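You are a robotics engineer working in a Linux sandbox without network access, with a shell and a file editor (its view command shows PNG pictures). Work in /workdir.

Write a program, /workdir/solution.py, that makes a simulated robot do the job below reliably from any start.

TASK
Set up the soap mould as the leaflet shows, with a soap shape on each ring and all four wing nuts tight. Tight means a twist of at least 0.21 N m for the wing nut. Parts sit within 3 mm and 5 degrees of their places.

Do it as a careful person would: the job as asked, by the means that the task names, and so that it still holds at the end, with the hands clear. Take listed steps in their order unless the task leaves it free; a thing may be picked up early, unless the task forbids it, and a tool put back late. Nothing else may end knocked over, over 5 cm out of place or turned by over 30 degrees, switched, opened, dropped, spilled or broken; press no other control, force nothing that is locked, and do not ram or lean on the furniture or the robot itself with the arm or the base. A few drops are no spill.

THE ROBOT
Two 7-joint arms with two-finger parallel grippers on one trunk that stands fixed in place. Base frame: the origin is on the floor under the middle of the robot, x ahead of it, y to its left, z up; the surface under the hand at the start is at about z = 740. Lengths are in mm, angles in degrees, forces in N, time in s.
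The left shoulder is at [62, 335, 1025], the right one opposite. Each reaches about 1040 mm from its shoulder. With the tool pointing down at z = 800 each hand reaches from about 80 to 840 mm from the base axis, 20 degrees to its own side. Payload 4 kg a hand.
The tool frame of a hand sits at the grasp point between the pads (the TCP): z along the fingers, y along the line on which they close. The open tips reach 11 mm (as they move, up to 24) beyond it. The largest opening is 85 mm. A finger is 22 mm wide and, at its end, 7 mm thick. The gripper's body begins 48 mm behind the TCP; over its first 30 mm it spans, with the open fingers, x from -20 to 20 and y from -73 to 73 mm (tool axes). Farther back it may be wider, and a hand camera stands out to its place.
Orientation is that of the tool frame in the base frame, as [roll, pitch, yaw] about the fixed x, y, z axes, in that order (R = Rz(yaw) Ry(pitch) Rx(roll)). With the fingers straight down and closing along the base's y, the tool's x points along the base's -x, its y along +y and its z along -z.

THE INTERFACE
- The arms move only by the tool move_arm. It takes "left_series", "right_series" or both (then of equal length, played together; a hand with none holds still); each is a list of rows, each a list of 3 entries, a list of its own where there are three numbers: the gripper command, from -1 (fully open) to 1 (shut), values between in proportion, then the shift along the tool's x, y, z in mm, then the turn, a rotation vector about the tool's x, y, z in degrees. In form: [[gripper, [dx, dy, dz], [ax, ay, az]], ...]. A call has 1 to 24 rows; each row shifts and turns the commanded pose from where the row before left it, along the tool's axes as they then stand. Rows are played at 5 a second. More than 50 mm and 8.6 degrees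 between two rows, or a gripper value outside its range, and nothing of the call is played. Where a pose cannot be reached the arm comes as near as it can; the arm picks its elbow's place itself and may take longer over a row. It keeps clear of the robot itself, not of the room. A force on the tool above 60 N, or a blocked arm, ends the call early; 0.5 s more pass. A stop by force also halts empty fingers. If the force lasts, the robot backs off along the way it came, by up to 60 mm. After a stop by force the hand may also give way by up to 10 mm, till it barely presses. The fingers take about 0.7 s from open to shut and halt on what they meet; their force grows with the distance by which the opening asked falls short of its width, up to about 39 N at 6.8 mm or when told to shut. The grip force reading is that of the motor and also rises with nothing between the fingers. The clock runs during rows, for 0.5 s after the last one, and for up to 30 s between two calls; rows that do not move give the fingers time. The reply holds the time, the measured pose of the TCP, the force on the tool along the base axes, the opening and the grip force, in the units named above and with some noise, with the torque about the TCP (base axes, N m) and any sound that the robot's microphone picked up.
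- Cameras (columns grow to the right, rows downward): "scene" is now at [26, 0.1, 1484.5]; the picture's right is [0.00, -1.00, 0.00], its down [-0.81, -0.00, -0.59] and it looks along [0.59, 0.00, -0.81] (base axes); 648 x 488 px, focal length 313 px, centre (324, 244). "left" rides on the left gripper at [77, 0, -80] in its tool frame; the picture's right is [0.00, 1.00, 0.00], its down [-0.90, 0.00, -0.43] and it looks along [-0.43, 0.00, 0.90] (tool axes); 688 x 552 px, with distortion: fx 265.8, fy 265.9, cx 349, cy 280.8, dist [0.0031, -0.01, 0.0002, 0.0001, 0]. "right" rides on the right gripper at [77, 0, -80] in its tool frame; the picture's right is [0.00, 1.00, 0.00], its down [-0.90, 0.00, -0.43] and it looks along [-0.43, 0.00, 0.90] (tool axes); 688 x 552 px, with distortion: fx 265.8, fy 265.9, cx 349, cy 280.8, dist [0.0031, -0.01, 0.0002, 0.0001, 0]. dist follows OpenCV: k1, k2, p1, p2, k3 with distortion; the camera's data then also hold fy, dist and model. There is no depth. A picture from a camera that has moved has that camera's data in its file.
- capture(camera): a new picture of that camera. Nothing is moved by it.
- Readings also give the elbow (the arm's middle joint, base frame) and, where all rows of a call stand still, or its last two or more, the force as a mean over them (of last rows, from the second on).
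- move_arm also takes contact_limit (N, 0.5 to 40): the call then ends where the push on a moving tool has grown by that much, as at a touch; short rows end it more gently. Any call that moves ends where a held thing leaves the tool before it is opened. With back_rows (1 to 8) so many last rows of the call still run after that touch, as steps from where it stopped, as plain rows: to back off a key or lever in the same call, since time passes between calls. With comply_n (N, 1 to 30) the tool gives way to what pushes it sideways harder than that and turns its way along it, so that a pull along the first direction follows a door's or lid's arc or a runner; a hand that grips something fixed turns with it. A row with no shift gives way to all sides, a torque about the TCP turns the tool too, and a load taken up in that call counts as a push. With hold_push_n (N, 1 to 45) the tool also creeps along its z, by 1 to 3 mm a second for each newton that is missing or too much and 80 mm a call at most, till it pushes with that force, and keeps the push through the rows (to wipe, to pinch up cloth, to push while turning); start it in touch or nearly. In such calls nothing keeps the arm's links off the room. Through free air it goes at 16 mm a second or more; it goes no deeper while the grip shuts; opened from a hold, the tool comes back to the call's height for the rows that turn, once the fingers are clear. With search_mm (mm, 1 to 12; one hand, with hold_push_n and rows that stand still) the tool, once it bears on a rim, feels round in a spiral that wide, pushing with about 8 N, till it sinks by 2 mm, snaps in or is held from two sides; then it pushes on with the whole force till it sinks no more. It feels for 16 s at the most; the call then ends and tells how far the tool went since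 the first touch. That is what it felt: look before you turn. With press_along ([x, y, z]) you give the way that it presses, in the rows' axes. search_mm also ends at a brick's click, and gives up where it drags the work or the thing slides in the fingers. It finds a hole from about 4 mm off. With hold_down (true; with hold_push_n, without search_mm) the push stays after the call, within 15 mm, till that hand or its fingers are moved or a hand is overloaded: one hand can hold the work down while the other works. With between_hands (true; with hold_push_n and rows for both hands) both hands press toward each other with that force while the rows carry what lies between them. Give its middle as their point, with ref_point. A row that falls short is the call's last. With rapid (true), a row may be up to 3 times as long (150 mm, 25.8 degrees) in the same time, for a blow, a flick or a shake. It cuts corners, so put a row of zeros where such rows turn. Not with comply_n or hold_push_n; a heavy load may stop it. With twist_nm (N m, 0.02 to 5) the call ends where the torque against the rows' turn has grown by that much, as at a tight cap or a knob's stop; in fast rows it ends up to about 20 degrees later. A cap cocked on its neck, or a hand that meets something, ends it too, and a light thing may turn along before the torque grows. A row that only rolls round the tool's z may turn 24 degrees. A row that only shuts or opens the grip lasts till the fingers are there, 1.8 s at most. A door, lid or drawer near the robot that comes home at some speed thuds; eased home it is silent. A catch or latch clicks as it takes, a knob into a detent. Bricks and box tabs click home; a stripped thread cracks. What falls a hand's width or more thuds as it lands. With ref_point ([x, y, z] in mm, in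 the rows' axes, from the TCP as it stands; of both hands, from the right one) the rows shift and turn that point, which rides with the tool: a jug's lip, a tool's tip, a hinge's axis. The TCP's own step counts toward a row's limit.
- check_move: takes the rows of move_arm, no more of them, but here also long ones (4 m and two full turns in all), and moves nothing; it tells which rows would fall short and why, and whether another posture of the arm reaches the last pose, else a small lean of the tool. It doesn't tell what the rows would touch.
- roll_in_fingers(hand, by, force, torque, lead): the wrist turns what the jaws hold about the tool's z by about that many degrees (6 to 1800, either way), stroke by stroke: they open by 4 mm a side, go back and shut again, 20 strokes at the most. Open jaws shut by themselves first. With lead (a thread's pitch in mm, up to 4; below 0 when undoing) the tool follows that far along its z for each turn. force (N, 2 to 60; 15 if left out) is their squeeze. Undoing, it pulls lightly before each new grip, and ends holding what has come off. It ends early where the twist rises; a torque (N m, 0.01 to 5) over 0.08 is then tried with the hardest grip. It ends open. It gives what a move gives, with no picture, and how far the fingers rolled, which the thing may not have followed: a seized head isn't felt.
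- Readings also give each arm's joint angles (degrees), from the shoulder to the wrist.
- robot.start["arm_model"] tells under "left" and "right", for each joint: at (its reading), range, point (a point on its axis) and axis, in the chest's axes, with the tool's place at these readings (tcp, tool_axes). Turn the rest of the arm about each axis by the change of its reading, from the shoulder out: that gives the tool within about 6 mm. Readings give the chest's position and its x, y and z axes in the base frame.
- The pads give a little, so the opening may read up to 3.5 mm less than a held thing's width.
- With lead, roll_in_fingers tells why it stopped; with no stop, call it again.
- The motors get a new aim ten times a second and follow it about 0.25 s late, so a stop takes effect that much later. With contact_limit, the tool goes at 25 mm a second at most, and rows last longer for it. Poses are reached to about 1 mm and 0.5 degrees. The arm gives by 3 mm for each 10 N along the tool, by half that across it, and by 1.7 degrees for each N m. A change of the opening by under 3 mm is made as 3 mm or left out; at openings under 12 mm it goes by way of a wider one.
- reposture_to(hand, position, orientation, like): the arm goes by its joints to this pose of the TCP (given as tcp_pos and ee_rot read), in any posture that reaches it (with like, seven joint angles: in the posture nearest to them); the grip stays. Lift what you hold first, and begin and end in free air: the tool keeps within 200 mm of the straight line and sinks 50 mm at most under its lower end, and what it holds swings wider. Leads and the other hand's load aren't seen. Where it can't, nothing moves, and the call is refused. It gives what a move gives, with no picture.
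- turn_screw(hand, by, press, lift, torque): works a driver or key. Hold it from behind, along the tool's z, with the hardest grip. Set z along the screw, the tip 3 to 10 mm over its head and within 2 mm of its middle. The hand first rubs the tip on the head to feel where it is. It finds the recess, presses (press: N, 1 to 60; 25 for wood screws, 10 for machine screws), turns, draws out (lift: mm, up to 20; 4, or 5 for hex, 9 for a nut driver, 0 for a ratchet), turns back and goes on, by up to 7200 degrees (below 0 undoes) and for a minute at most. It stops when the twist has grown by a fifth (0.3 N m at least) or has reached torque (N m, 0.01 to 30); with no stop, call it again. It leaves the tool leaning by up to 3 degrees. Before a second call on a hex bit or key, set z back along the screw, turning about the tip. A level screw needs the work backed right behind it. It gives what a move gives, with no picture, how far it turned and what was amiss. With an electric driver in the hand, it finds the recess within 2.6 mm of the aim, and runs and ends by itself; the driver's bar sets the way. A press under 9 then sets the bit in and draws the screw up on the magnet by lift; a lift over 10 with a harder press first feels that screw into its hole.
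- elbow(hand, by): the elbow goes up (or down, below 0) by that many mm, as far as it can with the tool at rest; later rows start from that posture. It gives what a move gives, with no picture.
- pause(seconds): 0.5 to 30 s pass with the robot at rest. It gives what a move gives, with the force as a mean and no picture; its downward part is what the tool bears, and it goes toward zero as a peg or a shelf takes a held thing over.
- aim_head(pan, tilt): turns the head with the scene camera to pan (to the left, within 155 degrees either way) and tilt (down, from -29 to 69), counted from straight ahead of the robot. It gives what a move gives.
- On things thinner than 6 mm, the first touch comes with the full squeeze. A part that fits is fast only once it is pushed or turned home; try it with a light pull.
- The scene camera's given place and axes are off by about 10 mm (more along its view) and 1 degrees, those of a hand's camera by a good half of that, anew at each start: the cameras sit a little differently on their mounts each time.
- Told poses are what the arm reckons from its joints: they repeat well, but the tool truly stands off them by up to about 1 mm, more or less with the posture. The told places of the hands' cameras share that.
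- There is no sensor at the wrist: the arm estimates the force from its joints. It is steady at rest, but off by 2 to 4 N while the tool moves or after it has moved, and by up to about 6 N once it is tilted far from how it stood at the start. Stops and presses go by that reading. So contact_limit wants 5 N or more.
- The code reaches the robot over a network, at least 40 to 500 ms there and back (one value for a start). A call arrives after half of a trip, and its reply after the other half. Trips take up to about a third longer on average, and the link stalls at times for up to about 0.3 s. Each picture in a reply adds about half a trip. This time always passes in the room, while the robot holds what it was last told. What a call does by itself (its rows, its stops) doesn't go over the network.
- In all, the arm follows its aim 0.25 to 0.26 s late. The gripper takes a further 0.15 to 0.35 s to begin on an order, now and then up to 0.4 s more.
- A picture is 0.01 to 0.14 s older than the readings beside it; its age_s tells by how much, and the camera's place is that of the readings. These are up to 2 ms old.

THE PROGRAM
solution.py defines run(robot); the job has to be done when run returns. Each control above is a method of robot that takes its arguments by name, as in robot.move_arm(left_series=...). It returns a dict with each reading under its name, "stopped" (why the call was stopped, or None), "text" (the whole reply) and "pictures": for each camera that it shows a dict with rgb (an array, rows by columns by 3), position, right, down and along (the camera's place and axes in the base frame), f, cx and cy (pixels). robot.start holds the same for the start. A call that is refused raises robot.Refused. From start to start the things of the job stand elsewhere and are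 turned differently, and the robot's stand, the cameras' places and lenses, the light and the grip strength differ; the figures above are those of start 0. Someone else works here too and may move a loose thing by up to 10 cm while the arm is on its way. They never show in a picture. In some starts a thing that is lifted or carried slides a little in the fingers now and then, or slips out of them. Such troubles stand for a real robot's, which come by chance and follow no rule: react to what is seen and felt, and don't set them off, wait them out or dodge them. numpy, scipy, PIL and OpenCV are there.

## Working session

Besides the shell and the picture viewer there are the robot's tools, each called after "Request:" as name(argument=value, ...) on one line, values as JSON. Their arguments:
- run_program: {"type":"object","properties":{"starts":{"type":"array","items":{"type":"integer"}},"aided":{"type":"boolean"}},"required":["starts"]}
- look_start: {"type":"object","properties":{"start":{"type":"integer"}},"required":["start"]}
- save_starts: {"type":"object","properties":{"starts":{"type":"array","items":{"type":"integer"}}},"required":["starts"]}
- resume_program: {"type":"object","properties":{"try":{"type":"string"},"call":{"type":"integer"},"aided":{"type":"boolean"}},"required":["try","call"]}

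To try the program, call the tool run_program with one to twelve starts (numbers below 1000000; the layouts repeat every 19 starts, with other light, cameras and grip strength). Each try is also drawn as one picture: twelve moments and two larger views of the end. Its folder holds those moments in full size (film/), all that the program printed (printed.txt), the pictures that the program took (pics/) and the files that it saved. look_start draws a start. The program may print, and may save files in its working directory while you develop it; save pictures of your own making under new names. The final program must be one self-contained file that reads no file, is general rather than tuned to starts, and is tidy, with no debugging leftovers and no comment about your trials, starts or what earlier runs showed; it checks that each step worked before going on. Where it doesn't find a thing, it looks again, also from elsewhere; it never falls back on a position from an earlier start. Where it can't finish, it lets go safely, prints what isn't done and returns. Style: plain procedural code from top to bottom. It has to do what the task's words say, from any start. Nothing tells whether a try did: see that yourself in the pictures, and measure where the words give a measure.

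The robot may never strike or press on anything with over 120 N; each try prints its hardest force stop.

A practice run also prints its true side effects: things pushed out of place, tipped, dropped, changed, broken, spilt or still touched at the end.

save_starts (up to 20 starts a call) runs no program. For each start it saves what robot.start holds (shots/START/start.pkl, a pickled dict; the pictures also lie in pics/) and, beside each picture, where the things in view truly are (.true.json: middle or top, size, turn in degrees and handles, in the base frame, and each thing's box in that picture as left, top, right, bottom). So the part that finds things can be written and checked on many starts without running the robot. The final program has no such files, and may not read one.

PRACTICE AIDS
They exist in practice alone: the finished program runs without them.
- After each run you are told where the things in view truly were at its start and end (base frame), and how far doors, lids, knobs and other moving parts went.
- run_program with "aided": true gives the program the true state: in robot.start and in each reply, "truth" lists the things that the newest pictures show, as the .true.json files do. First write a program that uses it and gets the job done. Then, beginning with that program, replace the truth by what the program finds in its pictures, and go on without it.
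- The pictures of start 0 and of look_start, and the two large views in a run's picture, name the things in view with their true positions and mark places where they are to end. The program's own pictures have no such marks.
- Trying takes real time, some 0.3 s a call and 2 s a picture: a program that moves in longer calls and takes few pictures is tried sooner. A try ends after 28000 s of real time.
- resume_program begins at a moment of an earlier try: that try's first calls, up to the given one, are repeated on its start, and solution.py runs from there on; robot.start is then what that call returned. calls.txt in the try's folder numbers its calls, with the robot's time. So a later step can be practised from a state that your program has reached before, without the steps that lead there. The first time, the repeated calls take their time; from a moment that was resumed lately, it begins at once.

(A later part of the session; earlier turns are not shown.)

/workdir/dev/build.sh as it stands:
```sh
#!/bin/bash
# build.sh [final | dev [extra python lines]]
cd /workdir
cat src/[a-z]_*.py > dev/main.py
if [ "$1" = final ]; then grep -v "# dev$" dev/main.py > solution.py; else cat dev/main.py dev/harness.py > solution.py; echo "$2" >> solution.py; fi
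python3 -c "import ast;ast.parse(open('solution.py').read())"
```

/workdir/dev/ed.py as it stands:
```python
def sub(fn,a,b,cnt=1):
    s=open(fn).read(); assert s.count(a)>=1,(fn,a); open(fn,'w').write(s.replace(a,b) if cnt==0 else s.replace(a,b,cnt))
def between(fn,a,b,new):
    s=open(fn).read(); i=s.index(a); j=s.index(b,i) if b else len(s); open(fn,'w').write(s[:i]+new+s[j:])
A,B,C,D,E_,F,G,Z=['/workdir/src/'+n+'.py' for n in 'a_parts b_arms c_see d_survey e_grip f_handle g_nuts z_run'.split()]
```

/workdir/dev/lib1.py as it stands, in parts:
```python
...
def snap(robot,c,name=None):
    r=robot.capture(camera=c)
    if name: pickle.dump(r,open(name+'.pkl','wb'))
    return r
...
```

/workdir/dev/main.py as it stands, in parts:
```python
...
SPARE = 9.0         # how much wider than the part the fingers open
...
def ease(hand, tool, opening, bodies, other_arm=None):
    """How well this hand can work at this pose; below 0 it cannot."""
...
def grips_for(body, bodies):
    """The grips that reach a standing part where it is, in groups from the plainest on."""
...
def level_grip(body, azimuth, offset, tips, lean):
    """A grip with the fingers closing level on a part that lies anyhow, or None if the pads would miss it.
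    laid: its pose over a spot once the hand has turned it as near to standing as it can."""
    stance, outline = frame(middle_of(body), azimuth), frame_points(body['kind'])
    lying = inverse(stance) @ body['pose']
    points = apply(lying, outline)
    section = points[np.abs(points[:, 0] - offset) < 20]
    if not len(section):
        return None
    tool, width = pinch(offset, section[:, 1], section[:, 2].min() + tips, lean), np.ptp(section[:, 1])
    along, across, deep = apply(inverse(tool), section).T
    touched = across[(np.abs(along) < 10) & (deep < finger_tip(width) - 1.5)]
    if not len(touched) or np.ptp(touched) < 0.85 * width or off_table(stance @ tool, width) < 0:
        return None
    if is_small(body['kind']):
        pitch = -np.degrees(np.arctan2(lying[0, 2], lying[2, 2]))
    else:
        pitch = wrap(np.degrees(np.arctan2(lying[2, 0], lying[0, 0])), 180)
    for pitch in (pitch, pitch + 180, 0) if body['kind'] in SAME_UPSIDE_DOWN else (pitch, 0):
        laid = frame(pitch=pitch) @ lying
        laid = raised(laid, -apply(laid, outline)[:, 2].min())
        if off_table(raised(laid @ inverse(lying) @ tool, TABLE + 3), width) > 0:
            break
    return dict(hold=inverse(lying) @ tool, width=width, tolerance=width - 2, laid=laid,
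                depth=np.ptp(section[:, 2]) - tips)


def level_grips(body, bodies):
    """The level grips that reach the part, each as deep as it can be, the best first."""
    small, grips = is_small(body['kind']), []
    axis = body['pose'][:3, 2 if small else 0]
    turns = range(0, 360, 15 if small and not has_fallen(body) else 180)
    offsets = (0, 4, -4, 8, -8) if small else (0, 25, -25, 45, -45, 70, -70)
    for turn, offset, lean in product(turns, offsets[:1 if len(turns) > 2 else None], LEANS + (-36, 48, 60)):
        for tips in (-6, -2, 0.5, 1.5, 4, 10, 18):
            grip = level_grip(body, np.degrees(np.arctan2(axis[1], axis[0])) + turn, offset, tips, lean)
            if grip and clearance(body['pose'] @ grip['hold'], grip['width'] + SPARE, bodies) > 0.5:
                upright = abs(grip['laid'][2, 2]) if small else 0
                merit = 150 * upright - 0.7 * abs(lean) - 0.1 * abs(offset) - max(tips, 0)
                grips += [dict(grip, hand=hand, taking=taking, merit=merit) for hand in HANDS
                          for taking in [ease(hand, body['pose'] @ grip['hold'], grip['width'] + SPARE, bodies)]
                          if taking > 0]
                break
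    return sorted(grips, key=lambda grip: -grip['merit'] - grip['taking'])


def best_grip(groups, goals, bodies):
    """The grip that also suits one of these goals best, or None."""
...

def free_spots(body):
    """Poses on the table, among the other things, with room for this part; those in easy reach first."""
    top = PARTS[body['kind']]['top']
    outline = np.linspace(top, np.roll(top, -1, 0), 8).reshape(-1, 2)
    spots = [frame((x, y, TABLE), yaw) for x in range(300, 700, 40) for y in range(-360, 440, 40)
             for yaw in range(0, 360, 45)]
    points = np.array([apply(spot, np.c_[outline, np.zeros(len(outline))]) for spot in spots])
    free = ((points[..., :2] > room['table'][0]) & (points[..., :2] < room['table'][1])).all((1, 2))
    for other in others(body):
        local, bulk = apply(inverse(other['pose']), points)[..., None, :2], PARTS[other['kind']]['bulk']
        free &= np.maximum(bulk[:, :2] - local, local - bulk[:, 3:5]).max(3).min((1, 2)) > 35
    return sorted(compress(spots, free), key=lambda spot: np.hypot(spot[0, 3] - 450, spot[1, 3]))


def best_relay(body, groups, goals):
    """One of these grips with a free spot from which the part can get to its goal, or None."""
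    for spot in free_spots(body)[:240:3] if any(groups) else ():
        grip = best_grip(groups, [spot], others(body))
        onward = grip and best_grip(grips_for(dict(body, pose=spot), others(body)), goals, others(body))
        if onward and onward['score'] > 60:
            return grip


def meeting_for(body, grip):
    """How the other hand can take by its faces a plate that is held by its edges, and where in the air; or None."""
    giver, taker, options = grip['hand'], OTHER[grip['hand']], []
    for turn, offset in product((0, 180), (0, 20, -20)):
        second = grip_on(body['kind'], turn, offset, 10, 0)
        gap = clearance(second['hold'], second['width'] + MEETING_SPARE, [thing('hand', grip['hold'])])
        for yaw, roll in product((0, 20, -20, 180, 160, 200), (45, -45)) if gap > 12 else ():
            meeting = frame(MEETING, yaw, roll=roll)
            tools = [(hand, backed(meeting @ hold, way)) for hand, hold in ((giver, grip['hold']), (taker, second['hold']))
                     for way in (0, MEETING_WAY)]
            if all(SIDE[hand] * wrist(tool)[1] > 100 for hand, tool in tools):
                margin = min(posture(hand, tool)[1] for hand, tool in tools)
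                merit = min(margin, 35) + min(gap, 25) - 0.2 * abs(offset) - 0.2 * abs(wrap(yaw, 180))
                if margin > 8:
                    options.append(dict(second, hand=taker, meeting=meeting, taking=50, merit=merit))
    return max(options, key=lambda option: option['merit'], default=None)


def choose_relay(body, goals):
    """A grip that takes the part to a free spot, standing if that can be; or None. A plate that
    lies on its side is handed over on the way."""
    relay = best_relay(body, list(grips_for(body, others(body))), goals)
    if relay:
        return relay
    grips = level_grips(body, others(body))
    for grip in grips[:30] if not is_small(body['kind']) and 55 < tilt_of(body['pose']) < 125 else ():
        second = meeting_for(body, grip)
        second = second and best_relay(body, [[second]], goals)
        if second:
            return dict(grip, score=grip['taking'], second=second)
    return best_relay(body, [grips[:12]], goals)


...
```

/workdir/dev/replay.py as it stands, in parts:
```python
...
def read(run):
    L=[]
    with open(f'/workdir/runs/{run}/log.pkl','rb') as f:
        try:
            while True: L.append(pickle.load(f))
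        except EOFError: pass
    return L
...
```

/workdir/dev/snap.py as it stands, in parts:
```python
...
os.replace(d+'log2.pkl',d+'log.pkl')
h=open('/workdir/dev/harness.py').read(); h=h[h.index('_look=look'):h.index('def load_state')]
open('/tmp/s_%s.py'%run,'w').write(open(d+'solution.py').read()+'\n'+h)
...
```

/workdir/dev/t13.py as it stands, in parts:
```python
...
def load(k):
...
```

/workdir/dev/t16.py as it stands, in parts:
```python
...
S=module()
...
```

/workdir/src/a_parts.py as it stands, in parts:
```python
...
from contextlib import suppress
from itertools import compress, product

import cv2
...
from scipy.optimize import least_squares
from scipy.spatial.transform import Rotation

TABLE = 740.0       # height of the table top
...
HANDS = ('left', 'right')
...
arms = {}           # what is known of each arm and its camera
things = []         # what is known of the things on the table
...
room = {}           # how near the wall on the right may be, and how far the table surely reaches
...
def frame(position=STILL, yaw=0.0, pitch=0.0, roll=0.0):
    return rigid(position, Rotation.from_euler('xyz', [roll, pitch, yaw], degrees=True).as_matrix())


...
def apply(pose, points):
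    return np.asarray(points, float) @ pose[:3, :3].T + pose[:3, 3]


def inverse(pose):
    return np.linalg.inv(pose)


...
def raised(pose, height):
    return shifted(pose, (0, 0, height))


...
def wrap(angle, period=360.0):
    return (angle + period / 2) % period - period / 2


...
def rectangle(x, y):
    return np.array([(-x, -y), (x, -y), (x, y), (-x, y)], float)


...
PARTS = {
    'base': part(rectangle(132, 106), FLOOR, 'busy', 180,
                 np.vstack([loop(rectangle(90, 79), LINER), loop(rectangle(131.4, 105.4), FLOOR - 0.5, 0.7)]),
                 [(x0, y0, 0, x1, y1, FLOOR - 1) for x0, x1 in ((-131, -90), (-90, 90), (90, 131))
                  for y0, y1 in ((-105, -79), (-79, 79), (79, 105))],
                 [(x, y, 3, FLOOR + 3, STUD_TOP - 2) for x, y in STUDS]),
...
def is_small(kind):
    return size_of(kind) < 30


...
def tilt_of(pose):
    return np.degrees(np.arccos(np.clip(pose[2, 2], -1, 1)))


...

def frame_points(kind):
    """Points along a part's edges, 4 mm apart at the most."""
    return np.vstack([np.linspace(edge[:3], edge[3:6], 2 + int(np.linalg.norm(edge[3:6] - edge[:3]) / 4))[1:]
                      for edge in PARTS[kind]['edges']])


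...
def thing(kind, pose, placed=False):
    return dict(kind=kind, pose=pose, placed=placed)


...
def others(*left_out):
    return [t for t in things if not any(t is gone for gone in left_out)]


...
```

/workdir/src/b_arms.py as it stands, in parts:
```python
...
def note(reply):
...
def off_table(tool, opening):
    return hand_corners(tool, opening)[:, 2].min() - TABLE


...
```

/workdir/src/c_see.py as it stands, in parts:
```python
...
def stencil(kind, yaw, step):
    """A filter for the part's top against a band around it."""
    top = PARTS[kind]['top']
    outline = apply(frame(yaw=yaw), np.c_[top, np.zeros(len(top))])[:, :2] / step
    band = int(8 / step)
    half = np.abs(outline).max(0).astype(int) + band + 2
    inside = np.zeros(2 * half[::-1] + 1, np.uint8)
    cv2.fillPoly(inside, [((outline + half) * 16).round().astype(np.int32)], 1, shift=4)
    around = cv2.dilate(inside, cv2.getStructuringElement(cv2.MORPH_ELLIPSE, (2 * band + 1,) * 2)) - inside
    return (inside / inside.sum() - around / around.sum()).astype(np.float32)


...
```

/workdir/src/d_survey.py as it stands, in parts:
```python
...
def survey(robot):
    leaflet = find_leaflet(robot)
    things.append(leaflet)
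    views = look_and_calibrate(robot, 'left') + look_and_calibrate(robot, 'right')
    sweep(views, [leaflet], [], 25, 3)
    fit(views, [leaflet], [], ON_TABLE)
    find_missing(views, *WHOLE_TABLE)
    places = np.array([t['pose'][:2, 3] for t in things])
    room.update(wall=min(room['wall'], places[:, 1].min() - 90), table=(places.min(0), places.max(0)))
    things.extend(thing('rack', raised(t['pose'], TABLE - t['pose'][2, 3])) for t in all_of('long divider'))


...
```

```bash
cd /workdir; cat dev/harness.py dev/t16.py dev/t15.py dev/replay.py dev/ed.py dev/drop1.py
```

```text
# ======== dev harness
import pickle as _pickle, time as _time, os as _os, traceback as _tb
class _Rec:
    def __init__(self, robot, replay=None, n=0):
        self.r=robot; self.Refused=robot.Refused; self.log=[]; self.old=[]
        self.start=robot.start
        if replay:
            L=[]
            with open(replay,'rb') as f:
                try:
                    while True: L.append(_pickle.load(f))
                except EOFError: pass
            self.start=L[0]; self.old=L[1:n+1]
        self.f=open('log.pkl','wb'); _pickle.dump(self.start,self.f); self.n=0
    def __getattr__(self,name):
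        def call(**kw):
            self.n+=1
            if self.old:
                m,k,rep=self.old.pop(0)
                assert m==name,(self.n,m,name)
                if not self.old: print('==== live after call',self.n)
            else:
                try: rep=getattr(self.r,name)(**kw)
                except self.Refused as e: rep=('refused',str(e))
            _pickle.dump((name,kw,{k:v for k,v in rep.items() if k!='pictures' or name=='capture'} if isinstance(rep,dict) else rep),self.f); self.f.flush()
            if isinstance(rep,dict) and rep.get('truth'):
                for t in rep['truth']: pass
                TRUTH[:]=list(rep['truth'])+[t for t in TRUTH if not any(t['name']==u['name'] and np.linalg.norm(np.subtract(t['centre'],u['centre']))<15 for u in rep['truth'])]
            if isinstance(rep,tuple): print('  #',self.n,name,'REFUSED',rep[1]); raise self.Refused(rep[1])
            if (rep.get('stopped') and 'as much as was asked' not in rep['stopped']) or VERBOSE:
                h=kw.get('hand') or ('left' if 'left_series' in kw else 'right')
                if name!='capture' and not self.old: print('  #',self.n,name,h,{k:v for k,v in kw.items() if 'series' not in k and k not in('hand','like','press_along')},'t',rep['t'],rep[h+'_tcp_pos'],rep[h+'_ee_rot'],'w',rep[h+'_grip_width'],'F',rep[h+'_wrist_force'],'M',rep[h+'_wrist_torque'],(rep['stopped'] or '')[:110],[l[:150] for l in rep['text'].split('\n') if not l.startswith(('t:','left_','right_','chest','head','stopped','left joints','right joints'))])
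            return rep
        return call
VERBOSE=False; REPLAY=None; NCALL=0
_run=run
def run(robot):
    np.set_printoptions(suppress=True,linewidth=200)
    import io,contextlib,sys
    f=open('debug.txt','w',buffering=1); rec=_Rec(robot,REPLAY,NCALL)
    try:
        with contextlib.redirect_stdout(f):
            try: _run(rec)
            except Exception: _tb.print_exc(file=f)
    finally:
        f.close(); L=open('debug.txt').read().split('\n')
        print('\n'.join(l[:150] for l in L if l[:6] in ('Trying','Not do','Done: ','Traceb','Giving') or 'Error' in l or 'Trouble' in l or 'SHORT' in l or 'FAILED' in l or 'RELAY' in l)[-900:])
TRUTH=[]
def report(what,support,body):
    k={'base':'mould base','heart':'soap heart','star':'soap star','flower':'soap flower'}.get(body['kind'],body['kind'])
    h={'base':41.5,'wing nut':9}.get(body['kind'],PARTS[body['kind']]['height']/2)
    p=apply(body['pose'],(0,0,h)); y=yaw_of(body['pose']); txt=''
    c=[t for t in TRUTH if t['name']==k and (k!='wing nut' or np.linalg.norm(np.array(t['centre'])-p)<20)]
    if c:
        t=min(c,key=lambda t:np.linalg.norm(np.array(t['centre'])-p))
        txt='err %s %.1f tilt %.1f/%d'%((p-t['centre']).round(1),wrap(y-t['yaw'],PARTS[body['kind']]['period']),np.degrees(np.arccos(min(1,body['pose'][2,2]))),t['tilt'])
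    print('      %s %s %.2f'%(what,body['kind'],support),txt or 'at %s %.1f'%(p.round(1),y))
_look=look
def look(robot,hand):
    import sys,copy
    v=_look(robot,hand); f=sys._getframe(1)
    body=f.f_locals.get('body') or f.f_locals.get('held') or f.f_locals.get('nut')
    rec=dict(n=robot.n,caller=f.f_code.co_name,above=f.f_back.f_code.co_name,view={k:v[k] for k in v if k not in('rgb','light','clear')},things=things,arms=arms,room=room,truth=TRUTH,body=body if isinstance(body,dict) else None)
    with open(SNAP,'ab') as o: _pickle.dump(rec,o)
    return v
SNAP='snap.pkl'
def load_state(robot,run,n):
    a,t=_pickle.load(open('/workdir/runs/%s/state%d.pkl'%(run,n),'rb'))
    arms.update(a); things[:]=t; note(robot.start)
def load_snap(robot,run,n):
    with open('/workdir/runs/%s/snap.pkl'%run,'rb') as f:
        while True:
            r=_pickle.load(f)
            if r['n']==n: break
    arms.update(r['arms']); things[:]=r['things']; room.update(r['room']); TRUTH[:]=r['truth']; note(robot.pause(seconds=0.5))
import sys; sys.path.insert(0,'/workdir/dev')
from fb import *
S=module()
D=pickle.load(open('/workdir/dev/fallen.pkl','rb'))
sn=Snaps('026_start18'); r=sn.R[-1]; t=r['things']; t.sort(key=lambda b:b['kind']=='wing nut' and not b['placed']); D.append(('026_18','wing nut',t,r['arms'],r['room']))
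def goals_for(kind):
    base=S.all_of('base')[0]['pose']; F=S.frame
    place={'long wall':F((0,-90,18)),'end wall':F((97,0,18),90),'long divider':F((0,0,18.3)),'cross divider':F((31,0,18.3),90),'clamp bar':F((112,0,58),90),'wing nut':F((112,90,76))}.get(kind,F((0,41,18.3)))
    if kind=='wing nut': place=F((-112,90,76))
    return [base@place@F(yaw=t) for t in range(0,360,45 if kind=='wing nut' else S.PARTS[kind]['period'])]
if __name__=='__main__':
  for run,kind,things,arms,room in D:
    S.things[:]=things; S.arms.update(arms); S.room.update(room); b=things[-1]
    t0=time.time(); goals=goals_for(kind)
    g=S.choose_grip(b,goals); how='direct'
    n=len(S.free_spots(b))
    if not g: g=S.choose_relay(b,goals); how='relay'
    txt='NONE, %d level grips'%len(S.level_grips(b,S.others(b))) if not g else ''
    if g:
        tool=b['pose']@g['hold']; e=g.get('second',g)
        txt='%s %s score %.0f width %.1f lean %.0f tips z %.1f offset %.0f -> %s tilt %.0f'%(how,g['hand'],g['score'],g['width'],S.tilt_of(tool@np.diag([1,-1,-1,1.])),S.off_table(tool,g['width']),g['hold'][0,3],e['goal'][:3,3].round(),S.tilt_of(e['goal']))
        if 'second' in g: txt+=' HANDOVER merit %.0f'%e['merit']
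    print(kind,'tilt %.0f'%S.tilt_of(b['pose']),'spots',n,'%.0fs'%(time.time()-t0),txt,flush=True)
# whole plan on real surveys; "mc" adds random tight nuts
import sys,pickle,time; sys.path.insert(0,'dev')
from main import *
V=pickle.load(open('dev/surveys.pkl','rb')); rng=np.random.default_rng(1)
jobs=[('long wall',frame((0,y,FLOOR),a)) for y,a in ((-90,0),(90,180))]+[('end wall',frame((x,0,FLOOR),a)) for x,a in ((97,90),(-97,-90))]+[('long divider',frame((0,0,LINER)))]+[('cross divider',frame((x,0,LINER),90)) for x in (31,-31)]
jobs+=[(k,frame((s*x,s*41,LINER),90+90*s)) for k,x in (('flower',-62),('star',0),('heart',62)) for s in (1,-1)]+[('clamp bar',frame((x,0,RIM),90)) for x in (112,-112)]+[('wing nut',frame((x,y,THREAD))) for x,y in STUDS]
for run in list(V)[int(sys.argv[1])::2]:
    a,t,r=V[run]; arms.update(a); things[:]=t; room.update(r); base=all_of('base')[0]['pose']; out=[]; t0=time.time(); first=[dict(x) for x in things]
    for kind,place in jobs:
        goals=[base@place@frame(yaw=t) for t in range(0,360,45 if kind=='wing nut' else PARTS[kind]['period'])]
        o=[x for x in [(choose_grip(b,goals),b) for b in loose(kind)] if x[0]]
        if not o:
            o=[x for x in [(choose_relay(b,goals),b) for b in loose(kind)] if x[0]]
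            if not o: out.append(kind+':NONE'); continue
            g,b=max(o,key=lambda x:x[0]['score']); b['pose']=g['goal']; out.append('RELAY%s%d'%(g['hand'][0],g['score'])); o=[(choose_grip(b,goals),b)]
        g,b=max(o,key=lambda x:x[0]['score'])
        lean=np.degrees(np.arccos(min(1,-g["hold"][2,2])))
        if g['score']<90: out.append('%s%s%d/%d'%(kind[:2],g['hand'][0].upper(),g['score'],lean))
        b['pose']=g['goal']; b['placed']=True
    n=bad=0
    while n<12:
        p=frame((rng.uniform(250,800),rng.uniform(-50,450),TABLE),rng.uniform(0,360))
        gaps={o['kind']+str(i):np.maximum(PARTS[o['kind']]['bulk'][:,:2]-l,l-PARTS[o['kind']]['bulk'][:,3:5]).max(1).min() for i,o in enumerate(first) if o['kind'] in('base','leaflet') for l in [apply(inverse(o['pose']),p[:3,3])[:2]]}
        if not 38<min(gaps.values())<55 or apply(inverse(all_of('leaflet')[0]['pose']),p[:3,3])[0]>70: continue
        n+=1
        if not any(grips_for(thing('wing nut',p),things)): bad+=1; out.append('[bad %s %s]'%(p[:2,3].round(),[int(g) for g in gaps.values()]))
    print(run[4:],' '.join(out),round(time.time()-t0),flush=True)
import sys,pickle,os; sys.path.insert(0,'/workdir/dev')
import numpy as np, cv2
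np.set_printoptions(suppress=True,linewidth=200,precision=2)
def read(run):
    L=[]
    with open(f'/workdir/runs/{run}/log.pkl','rb') as f:
        try:
            while True: L.append(pickle.load(f))
        except EOFError: pass
    return L
class End(BaseException): pass
class Fake:
    class Refused(Exception): pass
    def __init__(s,run,stop=10**9): s.L=read(run); s.start=s.L[0]; s.n=0; s.stop=stop
    def __getattr__(s,name):
        def call(**kw):
            s.n+=1
            if s.n>=len(s.L) or s.n>s.stop: raise End()
            m,k,rep=s.L[s.n]
            assert m==name,(s.n,m,name)
            if isinstance(rep,tuple): raise s.Refused(rep[1])
            if rep.get('truth'): S.TRUTH[:]=list(rep['truth'])+[t for t in S.TRUTH if not any(t['name']==u['name'] and np.linalg.norm(np.subtract(t['centre'],u['centre']))<15 for u in rep['truth'])]
            return rep
        return call
import importlib.util
def module(path='/workdir/solution.py'):
    global S
    sp=importlib.util.spec_from_file_location('S',path); S=importlib.util.module_from_spec(sp); sp.loader.exec_module(S); return S
def overlay(S,view,bodies,blockers=(),sc=2,crop=None,hand=False):
    im=cv2.resize(view['rgb'][...,::-1].astype(np.uint8),None,fx=sc,fy=sc,interpolation=cv2.INTER_CUBIC)
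    for b in bodies:
        if S.PARTS[b['kind']]['edges'] is None: continue
        t=S.trace(view,[b],[o for o in list(bodies)+list(blockers) if o is not b],2)
        if t:
            off,st=S.nearest_edges(t,2)[:2]
            for p,o,s_ in zip(t['pixels'],off,st):
                cv2.circle(im,tuple((((p+0.5)*sc-0.5)*16).astype(int).tolist()),12,(0,255,0) if abs(o)<0.8 and s_>0.3 else (0,0,255),-1,cv2.LINE_AA,4)
    if hand:
        m=cv2.resize(view['clear'],None,fx=sc,fy=sc,interpolation=cv2.INTER_NEAREST)
        cv2.drawContours(im,cv2.findContours(m,cv2.RETR_LIST,cv2.CHAIN_APPROX_SIMPLE)[0],-1,(255,255,0),1)
    if crop: im=im[crop[1]*sc:crop[3]*sc,crop[0]*sc:crop[2]*sc]
    return im
class Snaps:
    """Looks of a run: s[i] is a record; s.view(S,i) sets S's state to that moment and gives the view."""
    def __init__(s,run):
        s.R=[]
        with open(f'/workdir/runs/{run}/snap.pkl','rb') as f:
            try:
                while True: s.R.append(pickle.load(f))
            except EOFError: pass
        s.L=read(run)
    def index(s,n): return [r['n'] for r in s.R].index(n)
    def set(s,S,i):
        import copy
        r=copy.deepcopy(s.R[i]); S.arms.update(r['arms']); S.things[:]=r['things']; S.room.update(r['room']); S.TRUTH[:]=r['truth']; return r
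    def view(s,S,i):
        r=s.R[i]; v=dict(r['view']); keep=dict(S.arms); S.arms.update(r['arms'])
        v['rgb']=s.L[r['n']][2]['pictures'][v['hand']]['rgb'].astype(np.float32)
        v['light']=cv2.GaussianBlur((v['rgb']/255)**2.2,(0,0),0.7); v['clear']=S.clear_of_hand(v); S.arms.update(keep); return v
NAME={'base':'mould base','heart':'soap heart','star':'soap star','flower':'soap flower'}
def true_of(S,body):
    h={'base':41.5,'wing nut':9}.get(body['kind'],S.PARTS[body['kind']]['height']/2); p=S.apply(body['pose'],(0,0,h))
    c=[t for t in S.TRUTH if t['name']==NAME.get(body['kind'],body['kind'])]
    if not c: return None
    t=min(c,key=lambda t:np.linalg.norm(np.array(t['centre'])-p))
    return dict(t,err=p-t['centre'],yaw_err=S.wrap(S.yaw_of(body['pose'])-t['yaw'],S.PARTS[body['kind']]['period']))
def sub(fn,a,b,cnt=1):
    s=open(fn).read(); assert s.count(a)>=1,(fn,a); open(fn,'w').write(s.replace(a,b) if cnt==0 else s.replace(a,b,cnt))
def between(fn,a,b,new):
    s=open(fn).read(); i=s.index(a); j=s.index(b,i) if b else len(s); open(fn,'w').write(s[:i]+new+s[j:])
A,B,C,D,E_,F,G,Z=['/workdir/src/'+n+'.py' for n in 'a_parts b_arms c_see d_survey e_grip f_handle g_nuts z_run'.split()]
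VERBOSE=True
def _run(robot):
    RUN,N,KINDS=DROP
    load_snap(robot,RUN,N)
    rng=np.random.default_rng(N); base=all_of('base')[0]
    for kind in KINDS:
        try:
            c=[(g,t) for t in loose(kind) for g in [choose_grip(t,[t['pose']])] if g]
            if not c: print('none',kind); continue
            grip,body=c[0]; hand=grip['hand']
            if not take(robot,body,grip): print('moved',kind); release(robot,hand); continue
            share=rng.uniform(0.3,1.0)
            tool=arms[hand]['tool']; p=tool[:3,3]*(1-share)+share*(base['pose'][:3,3]+np.r_[rng.uniform(-70,70,2),0]); p[2]=CARRY
            goal=tool_frame(p,yaw_of(tool)+rng.uniform(-50,50),rng.uniform(-10,10))
            if posture(hand,goal)[1]<5: goal=raised(tool,100)
            travel(robot,hand,goal)
            arms[hand]['grip']=-1.0; play(robot,hand,[[[6.,8.,0.],[0.,0.,2.]]]*4)
            things[:]=others(body)
            print('DROP',kind,robot.n,goal[:2,3].round().tolist())
            look_from_all_sides(robot,goal[:2,3])
        except Trouble as e:
            print('Trying',kind,e); free_hands(robot)
```

```bash
cd /workdir; ls runs shots | head -150 | tr '\n' ' '; cat dev/fb.py; cat dev/mont.py; cat shots/0/pics/*scene.true.json | head -c 3000
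```

```text
runs: 002_start1 003_start0 004_start0 005_start11 005_start5 006_start0 007_start0 007_start10 007_start13 007_start5 008_start0 008_start9 010_start10 010_start13 011_start10 011_start13 011_start5 012_start10 012_start13 012_start5 013_start10 013_start13 013_start5 014_start10 014_start13 014_start5 015_start13 016_start13 017_start13 018_start13 019_start13 020_start13 021_start13 022_start13 023_start13 024_start0 024_start1 024_start10 024_start14 024_start18 024_start3 024_start4 024_start5 024_start7 024_start9 025_start19 025_start20 025_start21 025_start24 025_start25 025_start27 025_start3 025_start30 025_start31 025_start4 025_start7 025_start9 026_start14 026_start18 026_start32 026_start34 026_start35 026_start36 026_start5 027_start35  shots: 0 1 10 100 101 102 103 104 105 106 107 108 109 11 110 111 112 113 114 115 116 117 118 119 12 13 14 15 16 17 18 2 3 4 5 6 7 8 9 import sys,time,re; sys.path.insert(0,'/workdir/dev')
from replay import *
def cases(S,runs=('027_start35',),real=True):
    out=[]
    if real:
        for run,after,kind,c in (('026_start32',69,'long wall',(518,-158)),('024_start14',143,'end wall',(420,-50))):
            out.append((run,after,kind,c))
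    for run in runs:
        for l in open(f'/workdir/runs/{run}/debug.txt'):
            m=re.match(r'DROP ([a-z ]+) (\d+) (.*)',l)
            if m: out.append((run,int(m[2]),m[1],eval(m[3])))
    sn={}
    for run,after,kind,c in out:
        if run not in sn: sn.clear(); sn[run]=Snaps(run)
        s=sn[run]; idx=[i for i,r in enumerate(s.R) if r['n']>after][:4]
        s.set(S,idx[-1]); vs=[s.view(S,i) for i in idx]
        tr=[t for i in idx for t in s.L[s.R[i]['n']][2]['truth'] if t['name']==NAME.get(kind,kind)]
        yield run,kind,np.array(c,float),vs,tr
def err(S,kind,pose,tr):
    m=S.middle_of(S.thing(kind,pose))
    if not tr: return 'at %s tilt %d'%(m.round(),S.tilt_of(pose))
    t=min(tr,key=lambda t:np.linalg.norm(m-t['centre']))
    return 'err %s yaw %.0f tilt %d/%d'%((m-t['centre']).round(),S.wrap(S.yaw_of(pose)-t['yaw'],180),S.tilt_of(pose),t['tilt'])
import pickle, cv2, numpy as np, json
ims=[]
for s in range(19):
    d=pickle.load(open(f'shots/{s}/start.pkl','rb'))
    im=d['pictures']['scene']['rgb'][60:380,84:624].copy()
    im=cv2.cvtColor(im,cv2.COLOR_RGB2BGR)
    cv2.putText(im,str(s),(5,25),0,0.8,(0,255,0),2)
    ims.append(im)
    print(s,d['left_tcp_pos'],d['right_tcp_pos'],d['head pan, tilt'],d['chest position'], d['pictures']['left']['f'],d['pictures']['left']['cx'],d['pictures']['left']['cy'],d['pictures']['left']['rgb'].shape,d['pictures']['left']['dist'])
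    T={}
    for c in ['scene','left','right']:
        for t in json.load(open(f'shots/{s}/pics/000_{c}.true.json'))['things']:
            T[(t['name'],tuple(t['centre']))]=t
    print('   ',' | '.join(f"{k[0]} {k[1][0]:.0f},{k[1][1]:.0f},{k[1][2]:.0f},{T[k]['yaw']:.0f}" for k in sorted(T)))
ims.append(ims[0]*0)
cv2.imwrite('dev/m1.png',np.vstack([np.hstack(ims[i*3:i*3+3]) for i in range(3)]))
ims+= [ims[0]*0]
cv2.imwrite('dev/m2.png',np.vstack([np.hstack(ims[i*3:i*3+3]) for i in range(3,7)]))
{"time_s": 0.0, "things": [{"name": "mould base", "centre": [543.0, -50.0, 781.0], "size": [264.0, 212.0, 83.0], "yaw": -90.0, "tilt": 0, "foot_top_z": [740.0, 823.0], "box": [301, 208, 398, 282]}, {"name": "long divider", "centre": [444.0, -313.0, 768.0], "size": [190.0, 4.0, 40.0], "yaw": -85.0, "tilt": 0, "foot_top_z": [748.0, 788.0], "box": [411, 268, 485, 281]}, {"name": "long wall", "centre": [390.0, 49.0, 760.0], "size": [254.0, 20.0, 40.0], "yaw": -85.0, "tilt": 0, "foot_top_z": [740.0, 780.0], "box": [262, 284, 362, 305]}, {"name": "end wall", "centre": [478.0, -310.0, 768.0], "size": [168.0, 12.0, 40.0], "yaw": -85.0, "tilt": 0, "foot_top_z": [748.0, 788.0], "box": [412, 256, 477, 272]}, {"name": "cross divider", "centre": [380.0, -318.0, 768.0], "size": [168.0, 4.0, 40.0], "yaw": -85.0, "tilt": 0, "foot_top_z": [748.0, 788.0], "box": [421, 289, 491, 303]}, {"name": "clamp bar", "centre": [507.0, 260.0, 746.0], "size": [202.0, 32.0, 12.0], "yaw": -90.0, "tilt": 0, "foot_top_z": [740.0, 752.0], "box": [204, 254, 276, 266]}, {"name": "long wall", "centre": [452.0, 263.0, 760.0], "size": [254.0, 20.0, 40.0], "yaw": 87.0, "tilt": 0, "foot_top_z": [740.0, 780.0], "box": [186, 265, 282, 283]}, {"name": "end wall", "centre": [516.0, -307.0, 768.0], "size": [168.0, 12.0, 40.0],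 "yaw": -85.0, "tilt": 0, "foot_top_z": [748.0, 788.0], "box": [408, 245, 472, 260]}, {"name": "cross divider", "centre": [412.0, -316.0, 768.0], "size": [168.0, 4.0, 40.0], "yaw": -85.0, "tilt": 0, "foot_top_z": [748.0, 788.0], "box": [418, 278, 486, 292]}, {"name": "clamp bar", "centre": [609.0, 235.0, 746.0], "size": [202.0, 32.0, 12.0], "yaw": 90.0, "tilt": 0, "foot_top_z": [740.0, 752.0], "box": [220, 227, 288, 237]}, {"name": "soap heart", "centre": [486.0, -482.0, 752.0], "size": [34.0, 31.0, 24.0], "yaw": -69.0, "tilt": 0, "foot_top_z": [740.0, 764.0], "box": [494, 257, 509, 271]}, {"name": "soap star", "centre": [799.0, -412.0, 752.0], "size": [33.0, 31.0, 24.0], "yaw": 163.0, "tilt": 0, "foot_top_z": [740.0, 764.0], "box": [446, 181, 457, 193]}, {"name": "soap flower", "centre": [792.0, -272.0, 752.0], "size": [30.0, 33.0, 24.0], "yaw": 72.0, "tilt": 0, "foot_top_z": [740.0, 764.0], "box": [405, 183, 416, 194]}, {"name": "soap flower", "centre": [586.0, -252.0, 752.0], "size": [30.0, 33.0, 24.0], "yaw": 10.0, "tilt": 0, "foot_top_z": [740.0, 764.0], "box": [409, 230, 421, 243]}, {"name": "soap star", "centre": [644.0, -432.0, 752.0], "size": [33.0, 31.0, 24.0], "yaw": -32.0, "tilt": 0, "foot_top_z": [740.0, 764.0], "box": [464, 215, 477, 228]}, {"name": "soap heart", "centre": [698.0, -145.0, 752.0], "size": [34.0, 31.0, 24.0], "yaw": 91.0, "tilt": 0, "foot_top_z": [740.0, 764.0], "box": [370, 203, 382, 215]}]}
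```

View /workdir/start0/pics/000_scene.png

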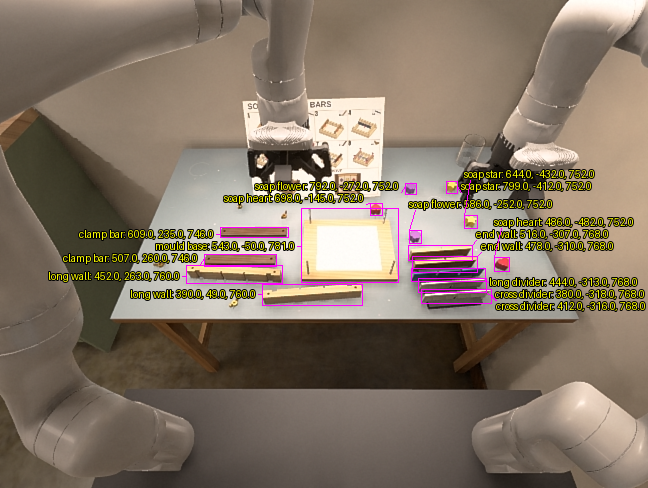

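View /workdir/dev/m1.png

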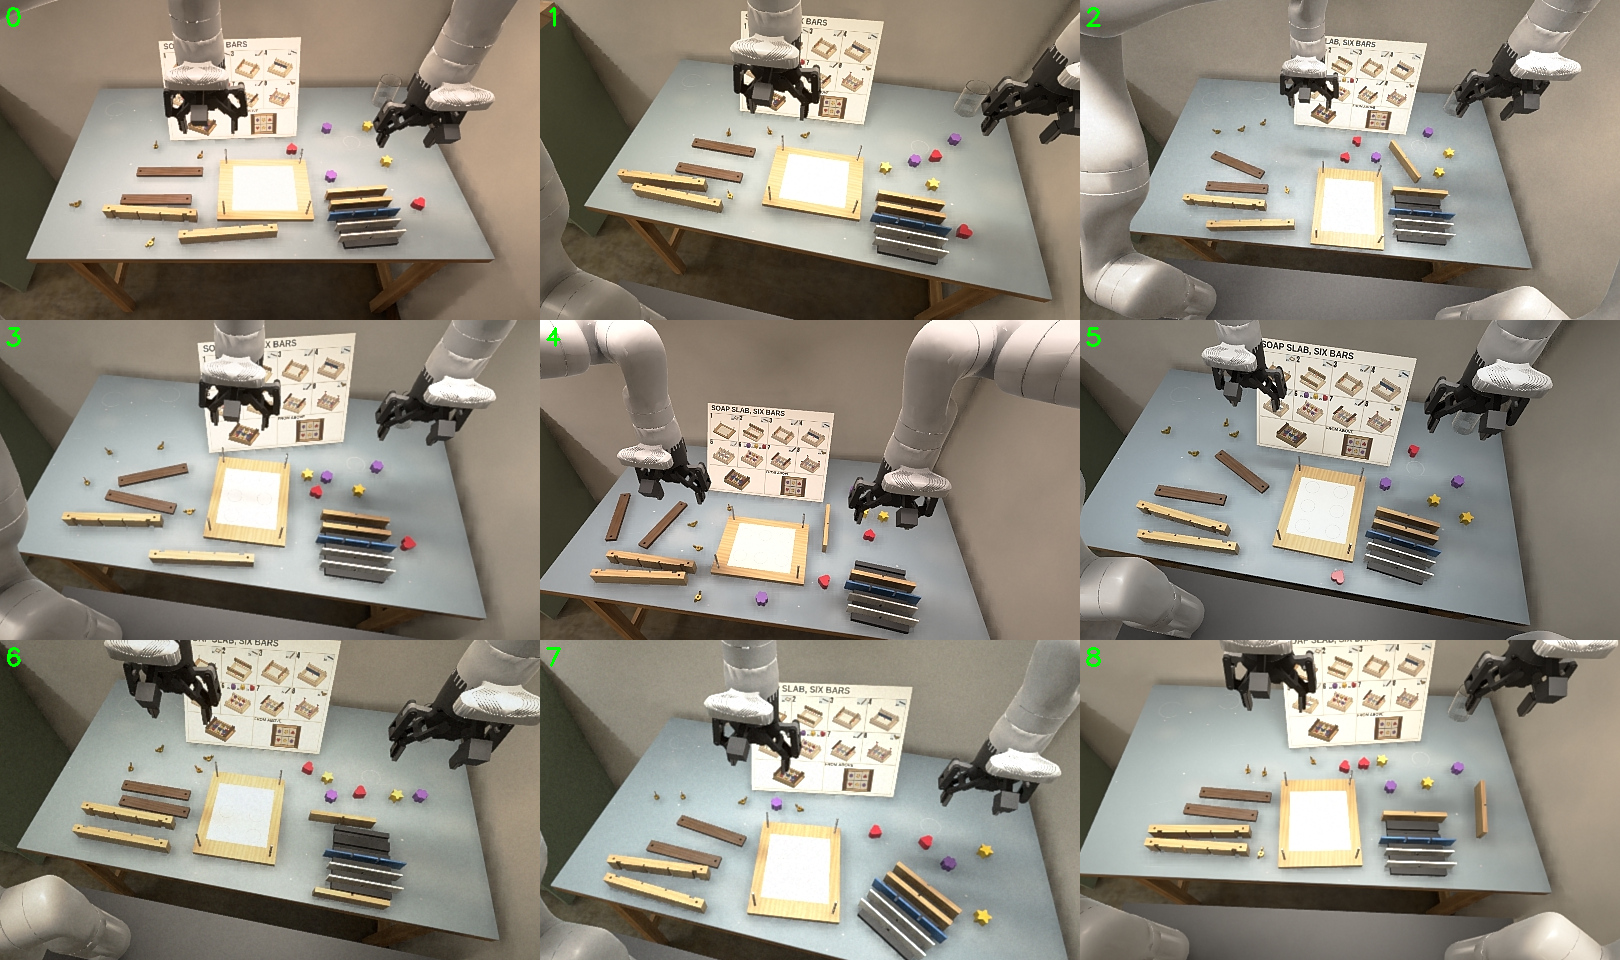

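View /workdir/dev/m2.png

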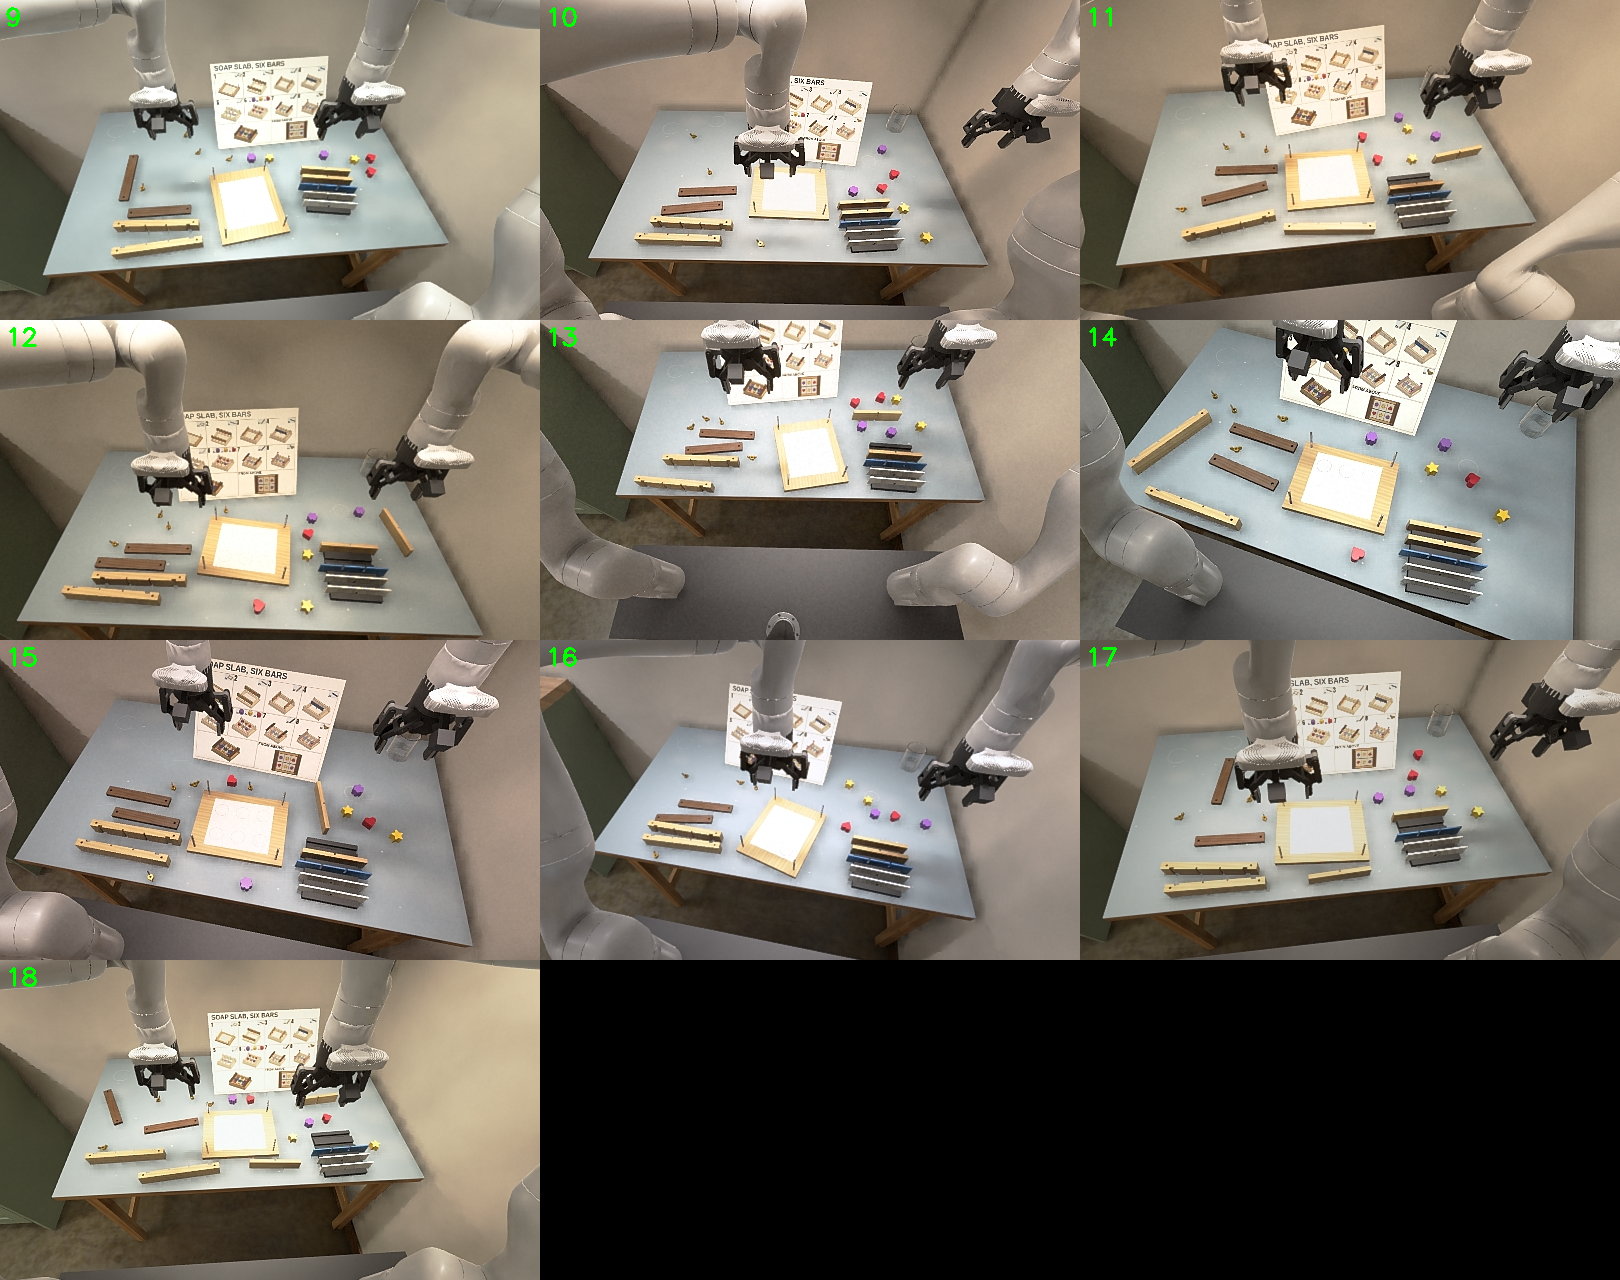

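```bash
cd /workdir; cat > /tmp/e1.py <<'EOF'
exec(open('/workdir/dev/ed.py').read())
sub(A,"from itertools import compress, product\n","from itertools import product\n")
sub(A,"from scipy.spatial.transform import Rotation\n","from scipy.spatial import ConvexHull\nfrom scipy.spatial.transform import Rotation\n")
sub(A,"""def frame_points(kind):""","""def outline_at(kind, pose):
    top = PARTS[kind]['top']
    return apply(pose, np.c_[top, np.zeros(len(top))])[:, :2]


def frame_points(kind):""")
sub(C,"""    top = PARTS[kind]['top']
    outline = apply(frame(yaw=yaw), np.c_[top, np.zeros(len(top))])[:, :2] / step
    band = int(8 / step)
""","""    outline, band = outline_at(kind, frame(yaw=yaw)) / step, int(8 / step)
""")
between(D,"    places = np.array([t['pose'][:2, 3] for t in things])","    things.extend(thing('rack'","""    room['wall'] = min(room['wall'], min(t['pose'][1, 3] for t in things) - 90)
    room['table'] = ConvexHull(np.vstack([outline_at(t['kind'], t['pose']) for t in things])).equations
""")
between(E_,"    if is_small(body['kind']):\n        pitch = -np","    return dict(hold=inverse(lying)","""    if is_small(body['kind']):
        upright = lean + np.degrees(np.arctan2(lying[0, 2], lying[2, 2]))
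    else:
        upright = lean - np.degrees(np.arctan2(lying[2, 0], lying[0, 0]))
    upright = wrap(upright - 7, 360 if body['kind'] == 'wing nut' else 180) + 7
    laid = frame(pitch=lean - np.clip(upright, -34, 48)) @ lying
    laid = raised(laid, -apply(laid, outline)[:, 2].min())
    if off_table(raised(laid @ inverse(lying) @ tool, TABLE + 4), width) < 0:
        return None
""")
sub(E_,"LEANS + (-36, 48, 60))","LEANS + (-36, 48))")
sub(E_,"""                upright = abs(grip['laid'][2, 2]) if small else 0
                merit = 150 * upright - 0.7""","""                upright = abs(grip['laid'][2, 2] if small else grip['laid'][0, 0])
                merit = 150 * upright - 0.7""")
between(E_,"def free_spots(body):","def meeting_for",'''def free_spots(body):
    """Distinct poses on the table with room for this part, the roomiest and nearest first."""
    half = np.abs(PARTS[body['kind']]['top']).max(0)
    rim = np.linspace(rectangle(*half), np.roll(rectangle(*half), -1, 0), 2 + int(half[0] / 12)).reshape(-1, 2)
    places = np.array(list(product(range(280, 780, 15), range(-400, 560, 15), [TABLE])))
    choices = []
    for yaw in range(0, 180, 15):
        points = places[:, None] + apply(frame(yaw=yaw), np.c_[rim, np.zeros(len(rim))])
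        beyond = (points[..., :2] @ room['table'][:, :2].T + room['table'][:, 2]).max((1, 2))
        gaps = np.where(beyond < 0.25 * half[0], 50.0, 0.0)
        for other in others(body):
            local, bulk = apply(inverse(other['pose']), points)[..., :2], PARTS[other['kind']]['bulk']
            gaps = np.minimum(gaps, np.maximum(bulk[:, :2].min(0) - local, local - bulk[:, 3:5].max(0)).max(2).min(1))
        merits = gaps - 0.06 * np.hypot(places[:, 0] - 480, places[:, 1])
        choices += [(merit, *place, yaw + turn) for merit, place in zip(merits[gaps > 14], places[gaps > 14])
                    for turn in (0, 180)]
    choices, spots = np.array(sorted(choices, reverse=True)).reshape(-1, 5)[:, 1:], []
    while len(choices) and len(spots) < 60:
        spots.append(frame(choices[0, :3], choices[0, 3]))
        offsets = np.abs(choices - choices[0])
        choices = choices[(offsets[:, :2].max(1) > 70) | (np.abs(wrap(offsets[:, 3])) > 40)]
    return spots


def first_relay(body, grips, spots, goals):
    """The first of these grips that can set the part on a spot from which it gets to its goal, or None."""
    for grip, spot in product(grips, spots):
        if ease(grip['hand'], spot @ grip['laid'] @ grip['hold'], grip['width'] + SPARE, others(body)) > 30:
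            onward = best_grip(grips_for(dict(body, pose=spot), others(body)), goals, others(body))
            if onward and onward['score'] > 60:
                return dict(grip, score=grip['merit'] + grip['taking'], goal=spot @ grip['laid'])


''')
between(E_,"    relay = best_relay(body, list(grips_for",None,'''    spots, grips = free_spots(body), sum(grips_for(body, others(body)), [])
    relay = first_relay(body, sorted(grips, key=lambda grip: -grip['merit'] - grip['taking'])[:20], spots, goals)
    if relay:
        return relay
    grips = level_grips(body, others(body))
    for grip in grips[:30] if not is_small(body['kind']) and 55 < tilt_of(body['pose']) < 125 else ():
        second = meeting_for(body, grip)
        second = second and first_relay(body, [second], spots, goals)
        if second:
            return dict(grip, score=grip['taking'], second=second)
    return first_relay(body, grips[:30], spots, goals)
''')
EOF
python3 /tmp/e1.py; dev/build.sh dev "VERBOSE=True"
python3 - <<'EOF'
s=open('/workdir/dev/t16.py').read()
s=s.replace("S.room.update(room); b=things[-1]","S.room.update(room); b=things[-1]; S.room['table']=hull(run)")
s=s.replace("def goals_for(kind):","""_h={}
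def hull(run):
    run={'026_18':'026_start18'}.get(run,run)
    if run not in _h:
        f=open(f'/workdir/runs/{run}/snap.pkl','rb')
        while True:
            r=pickle.load(f)
            if 'table' in r['room']: break
        _h[run]=S.ConvexHull(np.vstack([S.outline_at(t['kind'],t['pose']) for t in r['things']])).equations
    return _h[run]
def goals_for(kind):""")
open('/workdir/dev/t16.py','w').write(s)
s=open('/workdir/dev/harness.py').read()
s=s.replace("TRUTH[:]=r['truth']; note(robot.pause(seconds=0.5))","""TRUTH[:]=r['truth']; note(robot.pause(seconds=0.5))
    if isinstance(room['table'],tuple):
        f=open('/workdir/runs/%s/snap.pkl'%run,'rb')
        while True:
            q=_pickle.load(f)
            if 'table' in q['room']: break
        room['table']=ConvexHull(np.vstack([outline_at(t['kind'],t['pose']) for t in q['things']])).equations
    for hand in HANDS: arms[hand].setdefault('load',None)
    return r""")
open('/workdir/dev/harness.py','w').write(s)
EOF
dev/build.sh dev "VERBOSE=True"; OMP_NUM_THREADS=1 timeout 570 python3 dev/t16.py
```

```text
long wall tilt 0 spots 18 2s direct right score 157 width 20.0 lean 0 tips z 22.1 offset 10 -> [ 510. -164.  758.] tilt 0
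Traceback (most recent call last):
  File "/workdir/dev/t16.py", line 23, in <module>
    S.things[:]=things; S.arms.update(arms); S.room.update(room); b=things[-1]; S.room['table']=hull(run)
                                                                                                ~~~~^^^^^
  File "/workdir/dev/t16.py", line 12, in hull
    r=pickle.load(f)
EOFError: Ran out of input
```

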